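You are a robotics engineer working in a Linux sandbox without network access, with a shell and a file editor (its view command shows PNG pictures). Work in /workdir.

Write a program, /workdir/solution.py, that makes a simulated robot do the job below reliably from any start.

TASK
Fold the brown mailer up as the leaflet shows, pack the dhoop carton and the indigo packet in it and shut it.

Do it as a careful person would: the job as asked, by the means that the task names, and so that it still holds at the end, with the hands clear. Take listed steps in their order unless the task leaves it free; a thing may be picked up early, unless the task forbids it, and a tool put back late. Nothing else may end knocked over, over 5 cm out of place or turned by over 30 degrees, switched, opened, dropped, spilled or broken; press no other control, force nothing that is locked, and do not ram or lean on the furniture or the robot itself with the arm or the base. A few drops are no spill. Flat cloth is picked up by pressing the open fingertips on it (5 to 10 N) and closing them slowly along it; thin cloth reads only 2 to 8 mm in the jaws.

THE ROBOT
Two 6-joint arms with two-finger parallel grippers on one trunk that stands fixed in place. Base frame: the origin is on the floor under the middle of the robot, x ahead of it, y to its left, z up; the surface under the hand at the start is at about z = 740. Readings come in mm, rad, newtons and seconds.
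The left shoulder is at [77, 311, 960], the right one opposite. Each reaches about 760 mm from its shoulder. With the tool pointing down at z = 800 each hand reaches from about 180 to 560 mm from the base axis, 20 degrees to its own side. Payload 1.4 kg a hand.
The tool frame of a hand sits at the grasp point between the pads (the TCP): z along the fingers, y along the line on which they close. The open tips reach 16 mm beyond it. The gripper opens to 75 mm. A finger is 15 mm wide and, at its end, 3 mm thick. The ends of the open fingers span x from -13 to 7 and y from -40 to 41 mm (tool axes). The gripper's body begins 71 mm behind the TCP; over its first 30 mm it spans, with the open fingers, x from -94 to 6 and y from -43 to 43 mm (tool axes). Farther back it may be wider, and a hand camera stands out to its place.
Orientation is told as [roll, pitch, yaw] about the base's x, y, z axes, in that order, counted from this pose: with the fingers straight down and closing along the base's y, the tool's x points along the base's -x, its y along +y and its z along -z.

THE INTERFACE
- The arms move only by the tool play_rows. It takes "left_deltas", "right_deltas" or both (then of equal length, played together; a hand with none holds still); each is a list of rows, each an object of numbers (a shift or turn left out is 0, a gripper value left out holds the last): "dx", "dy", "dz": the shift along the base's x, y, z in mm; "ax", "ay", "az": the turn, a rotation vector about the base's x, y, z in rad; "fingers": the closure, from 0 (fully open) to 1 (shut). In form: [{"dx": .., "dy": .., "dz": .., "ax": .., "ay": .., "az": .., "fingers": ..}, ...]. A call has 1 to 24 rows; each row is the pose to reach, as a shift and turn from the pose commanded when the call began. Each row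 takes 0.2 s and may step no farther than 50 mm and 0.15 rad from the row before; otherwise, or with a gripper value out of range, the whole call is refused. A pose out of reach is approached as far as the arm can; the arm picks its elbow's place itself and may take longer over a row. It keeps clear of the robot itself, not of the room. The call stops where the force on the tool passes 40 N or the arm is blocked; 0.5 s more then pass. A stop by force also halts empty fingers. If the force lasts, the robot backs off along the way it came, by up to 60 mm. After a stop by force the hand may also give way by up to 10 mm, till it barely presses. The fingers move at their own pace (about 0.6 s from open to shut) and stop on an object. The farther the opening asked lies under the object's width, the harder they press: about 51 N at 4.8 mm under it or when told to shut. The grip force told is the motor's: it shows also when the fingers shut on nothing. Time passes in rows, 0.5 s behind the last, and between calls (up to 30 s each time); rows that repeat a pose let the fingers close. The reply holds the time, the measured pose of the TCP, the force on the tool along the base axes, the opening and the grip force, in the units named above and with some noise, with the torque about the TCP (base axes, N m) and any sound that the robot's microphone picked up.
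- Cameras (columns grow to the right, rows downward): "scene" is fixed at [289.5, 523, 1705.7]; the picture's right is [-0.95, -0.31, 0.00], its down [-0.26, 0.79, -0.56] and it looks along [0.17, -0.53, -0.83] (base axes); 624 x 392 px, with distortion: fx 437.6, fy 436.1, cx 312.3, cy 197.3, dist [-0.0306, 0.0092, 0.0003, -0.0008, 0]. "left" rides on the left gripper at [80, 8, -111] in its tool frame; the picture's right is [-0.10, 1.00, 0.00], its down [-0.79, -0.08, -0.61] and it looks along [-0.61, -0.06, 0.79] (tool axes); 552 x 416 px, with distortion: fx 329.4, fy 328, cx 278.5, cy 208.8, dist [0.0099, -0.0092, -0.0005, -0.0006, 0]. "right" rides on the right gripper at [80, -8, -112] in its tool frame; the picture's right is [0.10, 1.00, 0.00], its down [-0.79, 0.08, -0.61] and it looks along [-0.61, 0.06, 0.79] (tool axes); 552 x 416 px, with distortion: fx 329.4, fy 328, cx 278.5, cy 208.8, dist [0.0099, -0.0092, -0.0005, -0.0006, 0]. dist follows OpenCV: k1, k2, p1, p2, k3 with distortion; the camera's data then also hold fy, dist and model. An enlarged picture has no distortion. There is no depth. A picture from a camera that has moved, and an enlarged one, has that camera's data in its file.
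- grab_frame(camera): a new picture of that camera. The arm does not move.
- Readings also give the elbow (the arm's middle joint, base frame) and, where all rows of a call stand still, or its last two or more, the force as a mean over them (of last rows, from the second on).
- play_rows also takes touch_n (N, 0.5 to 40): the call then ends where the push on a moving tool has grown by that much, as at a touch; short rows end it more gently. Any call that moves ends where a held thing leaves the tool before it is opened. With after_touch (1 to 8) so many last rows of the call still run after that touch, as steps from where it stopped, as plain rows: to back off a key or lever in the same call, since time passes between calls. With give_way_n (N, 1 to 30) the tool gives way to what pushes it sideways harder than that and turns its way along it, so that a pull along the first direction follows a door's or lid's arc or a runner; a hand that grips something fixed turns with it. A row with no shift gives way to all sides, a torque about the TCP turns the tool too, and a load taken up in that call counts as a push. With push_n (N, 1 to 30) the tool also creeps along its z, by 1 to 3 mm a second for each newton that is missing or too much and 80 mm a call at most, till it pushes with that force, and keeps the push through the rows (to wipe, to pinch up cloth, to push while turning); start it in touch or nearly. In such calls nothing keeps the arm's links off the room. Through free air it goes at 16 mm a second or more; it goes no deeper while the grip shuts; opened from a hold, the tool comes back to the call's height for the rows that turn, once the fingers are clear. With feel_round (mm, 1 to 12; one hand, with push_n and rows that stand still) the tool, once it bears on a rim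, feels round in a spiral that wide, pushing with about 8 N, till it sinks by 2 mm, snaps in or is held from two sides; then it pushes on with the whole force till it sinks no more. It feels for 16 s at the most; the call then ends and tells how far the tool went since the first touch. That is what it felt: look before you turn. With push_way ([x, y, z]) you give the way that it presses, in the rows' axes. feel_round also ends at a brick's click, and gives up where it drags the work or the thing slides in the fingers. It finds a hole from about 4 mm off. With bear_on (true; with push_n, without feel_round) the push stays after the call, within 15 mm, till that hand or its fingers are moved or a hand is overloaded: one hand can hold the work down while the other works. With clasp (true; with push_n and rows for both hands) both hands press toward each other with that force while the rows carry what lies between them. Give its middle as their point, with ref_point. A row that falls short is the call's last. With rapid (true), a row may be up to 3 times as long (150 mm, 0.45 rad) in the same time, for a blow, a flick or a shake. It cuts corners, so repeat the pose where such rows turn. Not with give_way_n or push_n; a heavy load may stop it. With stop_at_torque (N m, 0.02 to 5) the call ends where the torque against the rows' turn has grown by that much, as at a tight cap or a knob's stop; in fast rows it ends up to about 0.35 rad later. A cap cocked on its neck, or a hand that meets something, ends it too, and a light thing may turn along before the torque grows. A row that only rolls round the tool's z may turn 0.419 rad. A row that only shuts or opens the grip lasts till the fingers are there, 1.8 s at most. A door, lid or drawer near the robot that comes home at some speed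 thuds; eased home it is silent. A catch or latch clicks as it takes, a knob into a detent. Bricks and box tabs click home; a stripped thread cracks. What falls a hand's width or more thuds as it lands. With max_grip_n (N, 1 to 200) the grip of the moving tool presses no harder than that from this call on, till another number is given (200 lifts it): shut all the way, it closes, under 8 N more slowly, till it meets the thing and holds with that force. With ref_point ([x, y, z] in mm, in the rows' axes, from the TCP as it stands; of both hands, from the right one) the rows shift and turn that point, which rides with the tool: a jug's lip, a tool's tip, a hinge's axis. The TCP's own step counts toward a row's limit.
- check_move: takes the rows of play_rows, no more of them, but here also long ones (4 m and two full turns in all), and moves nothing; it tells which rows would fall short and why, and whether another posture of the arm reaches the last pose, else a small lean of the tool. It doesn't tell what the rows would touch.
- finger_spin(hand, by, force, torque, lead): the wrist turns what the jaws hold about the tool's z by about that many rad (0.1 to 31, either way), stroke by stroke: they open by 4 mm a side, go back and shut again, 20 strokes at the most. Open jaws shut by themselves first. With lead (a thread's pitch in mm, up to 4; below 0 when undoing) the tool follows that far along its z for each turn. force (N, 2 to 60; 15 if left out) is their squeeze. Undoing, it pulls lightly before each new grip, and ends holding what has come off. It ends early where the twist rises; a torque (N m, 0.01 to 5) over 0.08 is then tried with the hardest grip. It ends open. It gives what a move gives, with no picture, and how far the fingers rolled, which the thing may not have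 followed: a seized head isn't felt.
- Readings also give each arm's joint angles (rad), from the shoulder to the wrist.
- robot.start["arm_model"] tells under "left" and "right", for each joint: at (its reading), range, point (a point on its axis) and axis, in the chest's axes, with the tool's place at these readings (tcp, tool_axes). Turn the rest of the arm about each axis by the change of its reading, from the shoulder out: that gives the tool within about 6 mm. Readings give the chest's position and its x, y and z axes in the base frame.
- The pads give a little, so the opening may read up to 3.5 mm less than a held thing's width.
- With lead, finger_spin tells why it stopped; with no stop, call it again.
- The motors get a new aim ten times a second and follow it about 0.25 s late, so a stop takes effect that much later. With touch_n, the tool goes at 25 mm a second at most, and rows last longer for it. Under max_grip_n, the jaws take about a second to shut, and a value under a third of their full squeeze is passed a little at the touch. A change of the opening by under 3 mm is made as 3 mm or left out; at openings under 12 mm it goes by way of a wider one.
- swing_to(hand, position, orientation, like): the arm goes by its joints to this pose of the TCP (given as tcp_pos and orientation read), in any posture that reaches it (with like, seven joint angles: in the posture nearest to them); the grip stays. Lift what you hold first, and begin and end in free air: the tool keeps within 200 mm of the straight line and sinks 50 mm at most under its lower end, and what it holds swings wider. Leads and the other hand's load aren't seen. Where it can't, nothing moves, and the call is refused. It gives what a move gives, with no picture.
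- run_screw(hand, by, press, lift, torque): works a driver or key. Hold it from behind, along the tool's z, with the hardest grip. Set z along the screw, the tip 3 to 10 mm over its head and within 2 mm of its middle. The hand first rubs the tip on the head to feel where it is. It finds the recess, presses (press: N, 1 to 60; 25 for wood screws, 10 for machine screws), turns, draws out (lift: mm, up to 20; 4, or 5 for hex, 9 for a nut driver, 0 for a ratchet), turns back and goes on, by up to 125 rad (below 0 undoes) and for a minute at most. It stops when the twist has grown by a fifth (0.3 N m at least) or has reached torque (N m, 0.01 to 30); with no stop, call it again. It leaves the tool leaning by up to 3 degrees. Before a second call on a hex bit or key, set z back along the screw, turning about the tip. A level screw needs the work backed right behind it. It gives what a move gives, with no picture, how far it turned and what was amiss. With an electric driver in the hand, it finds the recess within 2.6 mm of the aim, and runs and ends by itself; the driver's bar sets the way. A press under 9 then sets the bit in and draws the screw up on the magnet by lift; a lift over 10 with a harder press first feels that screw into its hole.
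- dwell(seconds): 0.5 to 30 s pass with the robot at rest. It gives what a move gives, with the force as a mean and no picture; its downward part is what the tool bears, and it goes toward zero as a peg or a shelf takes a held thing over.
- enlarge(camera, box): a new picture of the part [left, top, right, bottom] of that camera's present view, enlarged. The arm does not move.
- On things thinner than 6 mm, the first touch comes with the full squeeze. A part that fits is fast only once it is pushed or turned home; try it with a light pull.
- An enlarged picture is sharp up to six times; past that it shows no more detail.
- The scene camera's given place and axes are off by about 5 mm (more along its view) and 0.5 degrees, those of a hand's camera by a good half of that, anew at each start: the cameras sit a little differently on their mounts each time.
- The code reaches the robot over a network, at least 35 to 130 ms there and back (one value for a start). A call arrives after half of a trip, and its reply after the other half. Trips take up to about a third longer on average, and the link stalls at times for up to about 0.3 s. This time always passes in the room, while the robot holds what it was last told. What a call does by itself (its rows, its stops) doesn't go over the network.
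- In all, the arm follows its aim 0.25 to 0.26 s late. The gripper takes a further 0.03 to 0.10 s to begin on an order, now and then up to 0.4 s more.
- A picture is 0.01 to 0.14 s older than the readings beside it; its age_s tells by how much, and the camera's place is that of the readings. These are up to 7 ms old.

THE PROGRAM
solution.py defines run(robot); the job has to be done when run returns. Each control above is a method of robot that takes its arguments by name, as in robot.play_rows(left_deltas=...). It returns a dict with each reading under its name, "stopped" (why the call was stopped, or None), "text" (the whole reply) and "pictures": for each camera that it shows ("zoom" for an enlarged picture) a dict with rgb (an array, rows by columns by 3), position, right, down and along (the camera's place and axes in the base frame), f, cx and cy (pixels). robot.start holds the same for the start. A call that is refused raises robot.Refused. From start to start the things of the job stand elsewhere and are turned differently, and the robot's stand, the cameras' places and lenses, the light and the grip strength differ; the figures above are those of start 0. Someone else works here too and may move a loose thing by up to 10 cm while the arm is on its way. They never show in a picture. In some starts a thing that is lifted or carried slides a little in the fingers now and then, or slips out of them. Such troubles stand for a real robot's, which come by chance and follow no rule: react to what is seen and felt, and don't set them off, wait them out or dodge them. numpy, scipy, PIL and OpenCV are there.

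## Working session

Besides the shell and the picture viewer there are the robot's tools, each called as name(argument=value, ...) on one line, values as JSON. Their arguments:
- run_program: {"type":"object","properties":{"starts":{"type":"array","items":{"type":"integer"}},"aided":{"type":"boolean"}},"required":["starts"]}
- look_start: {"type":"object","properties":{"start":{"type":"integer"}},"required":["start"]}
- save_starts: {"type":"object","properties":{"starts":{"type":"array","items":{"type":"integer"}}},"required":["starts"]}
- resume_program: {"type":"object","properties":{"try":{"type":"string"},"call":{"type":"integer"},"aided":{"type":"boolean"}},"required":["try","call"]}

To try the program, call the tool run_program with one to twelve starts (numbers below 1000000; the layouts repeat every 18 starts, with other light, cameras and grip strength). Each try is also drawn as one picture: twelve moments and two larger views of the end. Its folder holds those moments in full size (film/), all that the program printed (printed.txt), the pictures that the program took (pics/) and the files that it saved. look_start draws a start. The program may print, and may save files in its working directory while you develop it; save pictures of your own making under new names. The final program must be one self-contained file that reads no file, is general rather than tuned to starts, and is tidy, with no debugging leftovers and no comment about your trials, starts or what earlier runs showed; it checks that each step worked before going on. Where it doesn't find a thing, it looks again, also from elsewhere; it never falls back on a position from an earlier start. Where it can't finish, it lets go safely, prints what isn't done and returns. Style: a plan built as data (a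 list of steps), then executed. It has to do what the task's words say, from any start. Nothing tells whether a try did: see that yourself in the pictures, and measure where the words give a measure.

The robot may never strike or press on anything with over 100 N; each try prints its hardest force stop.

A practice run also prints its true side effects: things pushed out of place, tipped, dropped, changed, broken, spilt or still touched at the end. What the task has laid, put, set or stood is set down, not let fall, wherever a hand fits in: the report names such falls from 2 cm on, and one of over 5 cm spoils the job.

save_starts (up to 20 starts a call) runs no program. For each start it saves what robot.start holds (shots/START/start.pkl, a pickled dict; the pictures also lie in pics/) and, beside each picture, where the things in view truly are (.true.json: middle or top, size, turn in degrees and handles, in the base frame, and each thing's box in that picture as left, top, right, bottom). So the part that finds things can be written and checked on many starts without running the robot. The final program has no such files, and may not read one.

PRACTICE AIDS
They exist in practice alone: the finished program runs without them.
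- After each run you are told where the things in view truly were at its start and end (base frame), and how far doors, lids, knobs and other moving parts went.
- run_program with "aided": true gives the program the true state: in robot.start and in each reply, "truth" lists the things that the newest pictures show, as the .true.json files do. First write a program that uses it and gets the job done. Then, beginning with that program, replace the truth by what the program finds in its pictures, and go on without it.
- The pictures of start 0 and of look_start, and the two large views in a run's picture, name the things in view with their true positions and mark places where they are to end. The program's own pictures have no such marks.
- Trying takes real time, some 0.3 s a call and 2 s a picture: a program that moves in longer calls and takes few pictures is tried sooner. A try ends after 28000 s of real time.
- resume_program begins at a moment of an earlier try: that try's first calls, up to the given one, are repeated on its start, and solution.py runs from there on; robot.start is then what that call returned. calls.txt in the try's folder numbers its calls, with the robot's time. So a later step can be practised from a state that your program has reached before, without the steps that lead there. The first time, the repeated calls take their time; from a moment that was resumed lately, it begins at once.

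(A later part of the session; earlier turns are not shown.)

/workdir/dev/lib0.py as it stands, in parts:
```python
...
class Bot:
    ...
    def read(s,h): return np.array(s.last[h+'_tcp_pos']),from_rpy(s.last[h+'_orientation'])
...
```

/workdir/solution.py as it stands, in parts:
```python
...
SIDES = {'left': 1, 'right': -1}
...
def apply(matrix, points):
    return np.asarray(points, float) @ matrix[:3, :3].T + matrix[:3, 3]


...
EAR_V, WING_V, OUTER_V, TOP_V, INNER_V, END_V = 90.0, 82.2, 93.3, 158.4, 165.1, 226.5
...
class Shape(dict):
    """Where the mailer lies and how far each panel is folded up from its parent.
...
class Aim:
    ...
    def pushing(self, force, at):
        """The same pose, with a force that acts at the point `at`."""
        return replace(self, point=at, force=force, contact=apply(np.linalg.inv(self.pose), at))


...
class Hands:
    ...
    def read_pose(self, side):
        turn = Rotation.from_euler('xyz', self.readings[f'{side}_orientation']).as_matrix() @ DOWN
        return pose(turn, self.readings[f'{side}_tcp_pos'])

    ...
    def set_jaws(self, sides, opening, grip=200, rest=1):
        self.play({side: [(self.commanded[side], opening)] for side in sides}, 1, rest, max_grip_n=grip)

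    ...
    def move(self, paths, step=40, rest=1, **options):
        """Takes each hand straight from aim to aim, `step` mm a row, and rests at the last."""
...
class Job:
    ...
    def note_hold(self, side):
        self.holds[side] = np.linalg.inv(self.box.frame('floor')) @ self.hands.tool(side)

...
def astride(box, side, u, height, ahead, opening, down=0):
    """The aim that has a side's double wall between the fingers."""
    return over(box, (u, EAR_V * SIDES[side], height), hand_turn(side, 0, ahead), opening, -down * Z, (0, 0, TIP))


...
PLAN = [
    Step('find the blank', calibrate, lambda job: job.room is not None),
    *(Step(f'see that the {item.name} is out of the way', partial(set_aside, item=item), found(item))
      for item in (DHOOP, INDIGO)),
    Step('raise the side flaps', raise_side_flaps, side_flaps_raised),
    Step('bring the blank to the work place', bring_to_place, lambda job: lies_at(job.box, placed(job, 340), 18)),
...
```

```bash
cd /workdir; W=220 ./lg 071 XXX | sed -n '/look.*roll_inner/,$p' | sed -E 's/ [lr](fe|be)=[0-9]+(\([-+0-9]+\))?//g; s/ L=-[0-9]+(\([-+0-9]+\))?//; s/fold_side\///' | grep -Ev "mv.*(release|draw_ears)" | head -70
```

```text
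 look 219 roll_inner_wall q0.78 n195 err[0.1 1.0 0.5] 390,3,1 y1.3 p0 r1 F=87 B=83 lo=90 lt=67 li=113 ri=35(+6)
   spy  F87.1 B83.2 z0 r0 ltab v82.6 z4.2 o90.0 t61.1
    mv 221 press_tabs_home l [-12, 90, 25] e [0, 1, -1] F [-3, 3, 0] w12.4 g2
   spy  F87.1 B83.2 z1 r0 ltab v83.2 z4.4 o90.1 t59.2
    mv 223 press_tabs_home l [17, 90, 23] e [-8, 0, -7] F [-2, 3, 1] w12.2 g1
   spy  F87.1 B83.2 z-0 r0 ltab v84.2 z3.2 o89.8 t69.6
    mv 225 press_tabs_home l [16, 92, 15] e [32, -26, 38] F [-4, 2, 17] w12.4 g1
   spy  F87.1 B83.2 z-0 r0 ltab v87.0 z3.0 o90.4 t70.2
    mv 227 press_tabs_home l [17, 92, 15] e [32, -25, 38] F [-4, 2, 19] w8.8 g27
   spy  F87.0 B83.2 z-0 r0 ltab v85.3 z3.2 o90.4 t68.8
    mv 229 press_tabs_home l [17, 91, 15] e [33, -26, 38] F [-4, 0, 18] w13.0 g1
   spy  F87.0 B83.2 z-0 r0 ltab v85.2 z3.2 o90.2 t69.1
    mv 231 press_tabs_home l [16, 91, 14] e [53, -41, 56] F [-5, 1, 27] w13.0 g1
   spy  F87.0 B83.2 z3 r2 ltab v81.6 z4.0 o89.8 t64.0
    mv 233 press_tabs_home l [11, 90, 32] e [1, 0, -4] F [0, -1, -2] w13.0 g0
    mv 234 fold_side l [10, 92, 33] e [0, 1, -4] F [-2, 0, 0] w8.4 g57
  >> 240 draw_ears_down stopped in row 1 (right hand): the held thing left the tool; the commanded pose is now the measured one
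 look 245 draw_ears_down q0.83 n123 err[-1.6 2.5 1.0] 387,3,1 y0.5 p0 r1 F=91 B=83(+4) lo=90 lt=61(+4) li=113(+3) ri=35
   spy  F91.3 B82.6 z2 r1 ltab v80.7 z4.4 o89.9 t61.4
    mv 248 press_tabs_home l [13, 88, 34] e [-1, -1, -2] F [0, 0, -1] w13.0 g1
   spy  F91.3 B82.6 z0 r0 ltab v81.4 z4.3 o89.9 t61.3
    mv 250 press_tabs_home l [21, 88, 30] e [-4, -2, 0] F [-1, 0, 1] w13.0 g1
   spy  F91.3 B82.6 z-0 r0 ltab v82.7 z3.4 o89.7 t69.0
    mv 252 press_tabs_home l [19, 89, 16] e [34, -28, 38] F [-1, 1, 13] w13.0 g0
   spy  F91.3 B82.6 z-0 r0 ltab v87.1 z3.2 o90.0 t69.3
    mv 254 press_tabs_home l [19, 90, 16] e [34, -27, 38] F [-2, 2, 16] w8.6 g40
   spy  F91.3 B82.6 z-0 r0 ltab v83.1 z3.3 o89.8 t69.5
    mv 256 press_tabs_home l [19, 89, 16] e [34, -28, 38] F [-1, 0, 15] w12.6 g0
   spy  F91.3 B82.6 z-0 r0 ltab v83.1 z3.3 o89.8 t69.7
    mv 258 press_tabs_home l [18, 89, 14] e [55, -43, 55] F [-4, 1, 26] w12.6 g1
   spy  F91.3 B82.6 z3 r2 ltab v81.6 z3.9 o89.8 t64.8
    mv 260 press_tabs_home l [11, 88, 36] e [1, -2, 0] F [0, 0, -1] w12.6 g1
   spy  F91.3 B82.6 z3 r2 ltab v81.5 z4.0 o89.8 t64.7
    mv 262 press_tabs_home l [11, 88, 36] e [1, -2, 0] F [0, -1, -2] w12.6 g1
   spy  F91.3 B82.7 z0 r0 ltab v82.0 z4.0 o89.9 t63.5
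    mv 264 press_tabs_home l [20, 89, 29] e [-4, -1, -1] F [-1, 0, 2] w12.6 g1
   spy  F91.3 B82.6 z-0 r0 ltab v83.5 z3.3 o89.7 t69.7
    mv 266 press_tabs_home l [19, 89, 16] e [35, -28, 38] F [-2, 0, 15] w12.6 g0
   spy  F91.3 B82.6 z-0 r0 ltab v87.1 z3.1 o90.0 t69.6
    mv 268 press_tabs_home l [19, 90, 16] e [35, -26, 38] F [-2, 1, 17] w8.8 g28
   spy  F91.3 B82.6 z-0 r0 ltab v82.7 z3.3 o89.7 t69.5
    mv 270 press_tabs_home l [20, 89, 16] e [35, -28, 38] F [-2, -1, 16] w12.8 g0
   spy  F91.3 B82.6 z-0 r0 ltab v82.8 z3.3 o89.7 t69.7
    mv 272 press_tabs_home l [18, 89, 14] e [55, -43, 55] F [-3, 1, 24] w13.0 g1
   spy  F91.3 B82.7 z3 r2 ltab v81.4 z4.0 o89.8 t64.2
    mv 274 press_tabs_home l [12, 88, 36] e [1, -2, 0] F [2, -2, -4] w12.8 g1
    mv 275 fold_side l [11, 90, 36] e [1, 0, 0] F [1, -2, 0] w8.6 g58
 look 288 draw_ears_down q0.76 n133 err[2.1 2.4 -0.1] 381,3,2 y0.0 p-0 r1 F=91 B=86 lo=90 lt=62 li=112 ri=35(+3)
   spy  F91.3 B88.8 z2 r1 ltab v81.2 z4.2 o89.9 t62.2
    mv 291 press_tabs_home l [10, 89, 35] e [0, -1, -1] F [2, -1, -1] w12.6 g2
   spy  F91.3 B89.4 z1 r0 ltab v82.4 z4.2 o90.0 t61.5
    mv 293 press_tabs_home l [19, 89, 29] e [-6, 0, -1] F [-1, 0, 1] w12.6 g1
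   spy  F91.3 B89.9 z-0 r-0 ltab v83.2 z3.8 o89.9 t65.2
    mv 295 press_tabs_home l [19, 90, 16] e [35, -27, 38] F [-3, 0, 15] w12.6 g1
   spy  F91.3 B90.0 z-0 r-0 ltab v87.1 z3.4 o90.2 t67.2
    mv 297 press_tabs_home l [19, 91, 16] e [35, -26, 38] F [-4, 2, 17] w8.6 g35
   spy  F91.3 B90.1 z-0 r-0 ltab v83.1 z3.3 o89.8 t69.5
    mv 299 press_tabs_home l [20, 90, 16] e [35, -27, 38] F [-2, 1, 16] w12.8 g0
   spy  F91.3 B90.1 z-0 r-0 ltab v83.1 z3.3 o89.8 t69.7
    mv 301 press_tabs_home l [18, 90, 14] e [56, -42, 55] F [-3, 1, 26] w12.8 g1
   spy  F91.3 B90.4 z2 r1 ltab v81.4 z4.0 o89.8 t64.4
    mv 303 press_tabs_home l [13, 89, 36] e [3, -1, 0] F [0, -1, -2] w12.8 g1
   spy  F91.3 B90.4 z2 r1 ltab v81.2 z4.0 o89.8 t64.2
    mv 305 press_tabs_home l [13, 89, 36] e [3, -1, 0] F [1, 0, -2] w12.8 g1
   spy  F91.3 B90.4 z0 r0 ltab v82.2 z4.0 o89.9 t63.3
    mv 307 press_tabs_home l [20, 88, 29] e [-5, -2, -1] F [0, -2, 0] w12.8 g1
   spy  F91.3 B90.4 z-0 r-0 ltab v83.2 z3.4 o89.8 t68.7
    mv 309 press_tabs_home l [19, 90, 16] e [34, -27, 38] F [-1, -1, 14] w12.8 g0
   spy  F91.3 B90.4 z-0 r-0 ltab v87.1 z3.2 o90.0 t69.4
    mv 311 press_tabs_home l [19, 91, 16] e [35, -26, 38] F [-4, 2, 17] w8.6 g40
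```

```bash
cd /workdir; cat > dev/x3.py <<'E'
def _exp(job,side='left'):
    hands=job.hands; d=_pickle.loads(_b64.b64decode(LOOK)); job.box=box=Shape(d); job.note_hold('left'); job.note_hold('right')
    hands.commanded={h:hands.read_pose(h) for h in SIDES}; hands.robot.calls=219
    def palm(height, down):
        return astride(box, side, 25, height, 45, None).pushing(-down * Z, apply(box.ground, (-33, EAR_V * SIDES[side], 68)))
    for w in (10,10.7,9.4,11.4):
        hands.set_jaws([side], 14, rest=3); hands.move({side: [palm(30, 0)]}, step=8); hands.set_jaws([side], w, rest=3)
        hands.move({side: [palm(23, 3), palm(20, 8), palm(17, 14)]}, step=6, rest=2)
        hands.move({side: [palm(14, 21)]}, step=6, rest=2)
        if hands.clicks<2: hands.move({side: [palm(12, 28)]}, step=6, rest=2)
        hands.move({side: [palm(24, 0)]}, step=15)
        if hands.clicks>=2: break
    raise _Stop
[s for s in PLAN if 'left side' in s.name][0].act=_exp
E
./b "runs/062_start5:left side" spy=2 moves=1 tabs=1; python3 - <<'E'
import pickle,base64
d=pickle.load(open('/workdir/runs/071_start5/look0219.pkl','rb'))
open('/workdir/solution.py','a').write('LOOK=%r\n'%base64.b64encode(pickle.dumps({k:float(v) for k,v in d['got'].items()}))+open('/workdir/dev/x3.py').read())
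E
sed -n '214,222p' runs/071_start5/calls.txt | cut -c1-100
```

```text
resume runs/062_start5 181 fold the left side wall
214 451.9 s play_rows
215 453.1 s play_rows
216 455.0 s play_rows
217 456.8 s play_rows
218 456.8 s grab_frame
219 457.0 s grab_frame
220 459.8 s play_rows
221 459.8 s grab_frame
222 461.6 s play_rows
```

resume_program(try="runs/071_start5", call=219, aided=true)

```text
start 5: the program ran to its end; ended at 465 s after 9 calls; force stops 0; side effects: order box is still touched; order box right front ear is still touched; order box right back ear is still touched; order box right side is still touched; order box left side is still touched; order box left inner is still touched; picture: runs/072_start5/film.png
truly, at the start (base frame, mm): brown mailer middle [393.0, 37.0, 741.0], turned -84.0 degrees; dhoop carton middle [391.0, 367.0, 749.0], turned 173.0 degrees; brown mailer inside top [397.0, 37.0, 743.0], turned -84.0 degrees; indigo packet middle [427.0, -303.0, 751.0], turned -109.0 degrees; brown mailer left wall top middle [376.0, 198.0, 741.0], turned to 0.0 degrees (shut 90.0, open 0.0); brown mailer left inner wall middle [373.0, 233.0, 741.0], turned to 0.0 degrees (shut 90.0, open 0.0); brown mailer left outer wall middle [380.0, 162.0, 741.0], turned to -0.0 degrees (shut 90.0, open 0.0); brown mailer left front ear middle [294.0, 142.0, 741.0], turned to -0.0 degrees (shut 90.0, open 0.0); brown mailer right front ear middle [317.0, -86.0, 741.0], turned to -0.0 degrees (shut 90.0, open 0.0); brown mailer left back ear middle [468.0, 160.0, 741.0], turned to 0.0 degrees (shut 90.0, open 0.0); brown mailer front wall middle [304.0, 28.0, 741.0], turned to 0.0 degrees (shut 90.0, open 0.0); brown mailer right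 outer wall middle [406.0, -88.0, 741.0], turned to -0.0 degrees (shut 90.0, open 0.0); brown mailer right wall top middle [409.0, -124.0, 741.0], turned to 0.0 degrees (shut 90.0, open 0.0); brown mailer right inner wall middle [413.0, -159.0, 741.0], turned to 0.0 degrees (shut 90.0, open 0.0); brown mailer back wall middle [481.0, 46.0, 741.0], turned to -0.0 degrees (shut 90.0, open 0.0); brown mailer left lid wing middle [558.0, 161.0, 741.0], turned to 0.0 degrees (shut 90.0, open 0.0)
truly, at the end (base frame, mm): brown mailer middle [389.0, 2.0, 742.0], turned -88.0 degrees; dhoop carton middle [391.0, 367.0, 749.0], turned 173.0 degrees; brown mailer left inner wall middle [385.0, 84.0, 779.0], turned to 115.1 degrees (shut 90.0, open 0.0); brown mailer left outer wall middle [385.0, 94.0, 775.0], turned to 90.4 degrees (shut 90.0, open 0.0); brown mailer left front ear middle [352.0, 89.0, 775.0], turned to 91.3 degrees (shut 90.0, open 0.0); brown mailer left wall top middle [385.0, 91.0, 809.0], turned to 56.9 degrees (shut 90.0, open 0.0); brown mailer right front ear middle [359.0, -92.0, 774.0], turned to 84.1 degrees (shut 90.0, open 0.0); brown mailer right outer wall middle [394.0, -124.0, 741.0], turned to 0.2 degrees (shut 90.0, open 0.0); brown mailer right back ear middle [428.0, -90.0, 775.0], turned to 84.1 degrees (shut 90.0, open 0.0); brown mailer left back ear middle [420.0, 92.0, 776.0], turned to 90.6 degrees (shut 90.0, open 0.0); brown mailer right wall top middle [395.0, -160.0, 742.0], turned to 1.2 degrees (shut 90.0, open 0.0); brown mailer right inner wall middle [396.0, -189.0, 761.0], turned to 35.3 degrees (shut 90.0, open 0.0); brown mailer front wall middle [331.0, -1.0, 774.0], turned to 87.1 degrees (shut 90.0, open 0.0);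 brown mailer back wall middle [449.0, 4.0, 774.0], turned to 83.2 degrees (shut 90.0, open 0.0); brown mailer left lid wing middle [488.0, 111.0, 846.0], turned to -1.4 degrees (shut 90.0, open 0.0); brown mailer right lid wing middle [496.0, -101.0, 845.0], turned to -0.3 degrees (shut 90.0, open 0.0)
truly, parts that move: brown mailer left wall top turns from 90 (shut) to 0 (open) degrees: 0 at the start, 0 to 66.6 on the way, 56.9 at the end; brown mailer left inner wall turns from 90 (shut) to 0 (open) degrees: 0 at the start, 0 to 118.8 on the way, 115.1 at the end; brown mailer left outer wall turns from 90 (shut) to 0 (open) degrees: -0 at the start, -0 to 90.4 on the way, 90.4 at the end; brown mailer left front ear turns from 90 (shut) to 0 (open) degrees: -0 at the start, -0 to 91.3 on the way, 91.3 at the end; brown mailer right front ear turns from 90 (shut) to 0 (open) degrees: -0 at the start, -0 to 86.8 on the way, 84.1 at the end; brown mailer left back ear turns from 90 (shut) to 0 (open) degrees: 0 at the start, 0 to 90.6 on the way, 90.6 at the end; brown mailer front wall turns from 90 (shut) to 0 (open) degrees: 0 at the start, 0 to 87.1 on the way, 87.1 at the end; brown mailer right outer wall turns from 90 (shut) to 0 (open) degrees: -0 at the start, -0 to 1.2 on the way, 0.2 at the end
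```

```bash
cd /workdir; W=220 ./lg 072 XXX | head -70
```

```text
### runs/072_start5
== fold the left side wall call 181 t=398 real 0
   spy  F87.1 B83.2 z0 r0 ltab v80.2 z4.5 o89.8 t60.9
    mv 221  l [-12, 89, 25] e [-11, -99, -2] F [1, -1, -1] w14.9 g1
  >> 222  left hand out of reach, approached as far as the arm can: row 5 (row 5: the arm would meet the other arm; short by 7.0 mm and 0.07 rad)
!! fold the left side wall: the left hand could not get to its aim
   spy  F87.0 B83.1 z2 r1 ltab v87.0 z4.0 o90.4 t60.8
    mv 224 let_go/release l [-9, 90, 30] e [0, 0, 0] F [-2, 8, 3] w15.3 g12
   spy  F87.1 B83.2 z0 r0 ltab v78.5 z5.0 o90.4 t56.9
    mv 226 let_go/release l [-8, 87, 28] e [1, -3, -1] F [-1, 6, 2] w22.7 g3
  >> 227 let_go/release right hand out of reach, approached as far as the arm can: row 1 (row 1: the arm would meet the other arm; short by 8.0 mm and 0.035 rad)
!! fold the left side wall: the right hand could not get to its aim
  >> 228 let_go/release left hand out of reach, approached as far as the arm can: row 1 (row 1: the arm would meet the other arm; short by 4.0 mm and 0.017 rad)
!! fold the left side wall: the left hand could not get to its aim
!! Not done: fold the left side wall; fold the right side wall; pack the dhoop carton; pack the indigo packet; fold the wings; shut the lid
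end real 22
```

```bash
cd /workdir; ls; wc -l src/*.py
```

```text
b
dev
lg
mk
pics
runs
short
shots
solution.py
src
start0
  184 src/a_geometry.py
  288 src/b_arms.py
  269 src/c_vision.py
   65 src/d_calibration.py
   69 src/e_items.py
  138 src/f_job.py
   63 src/g_survey.py
  168 src/h_walls.py
  163 src/i_sides.py
  168 src/j_pack.py
  120 src/k_lid.py
   88 src/z_plan.py
 1783 total
```

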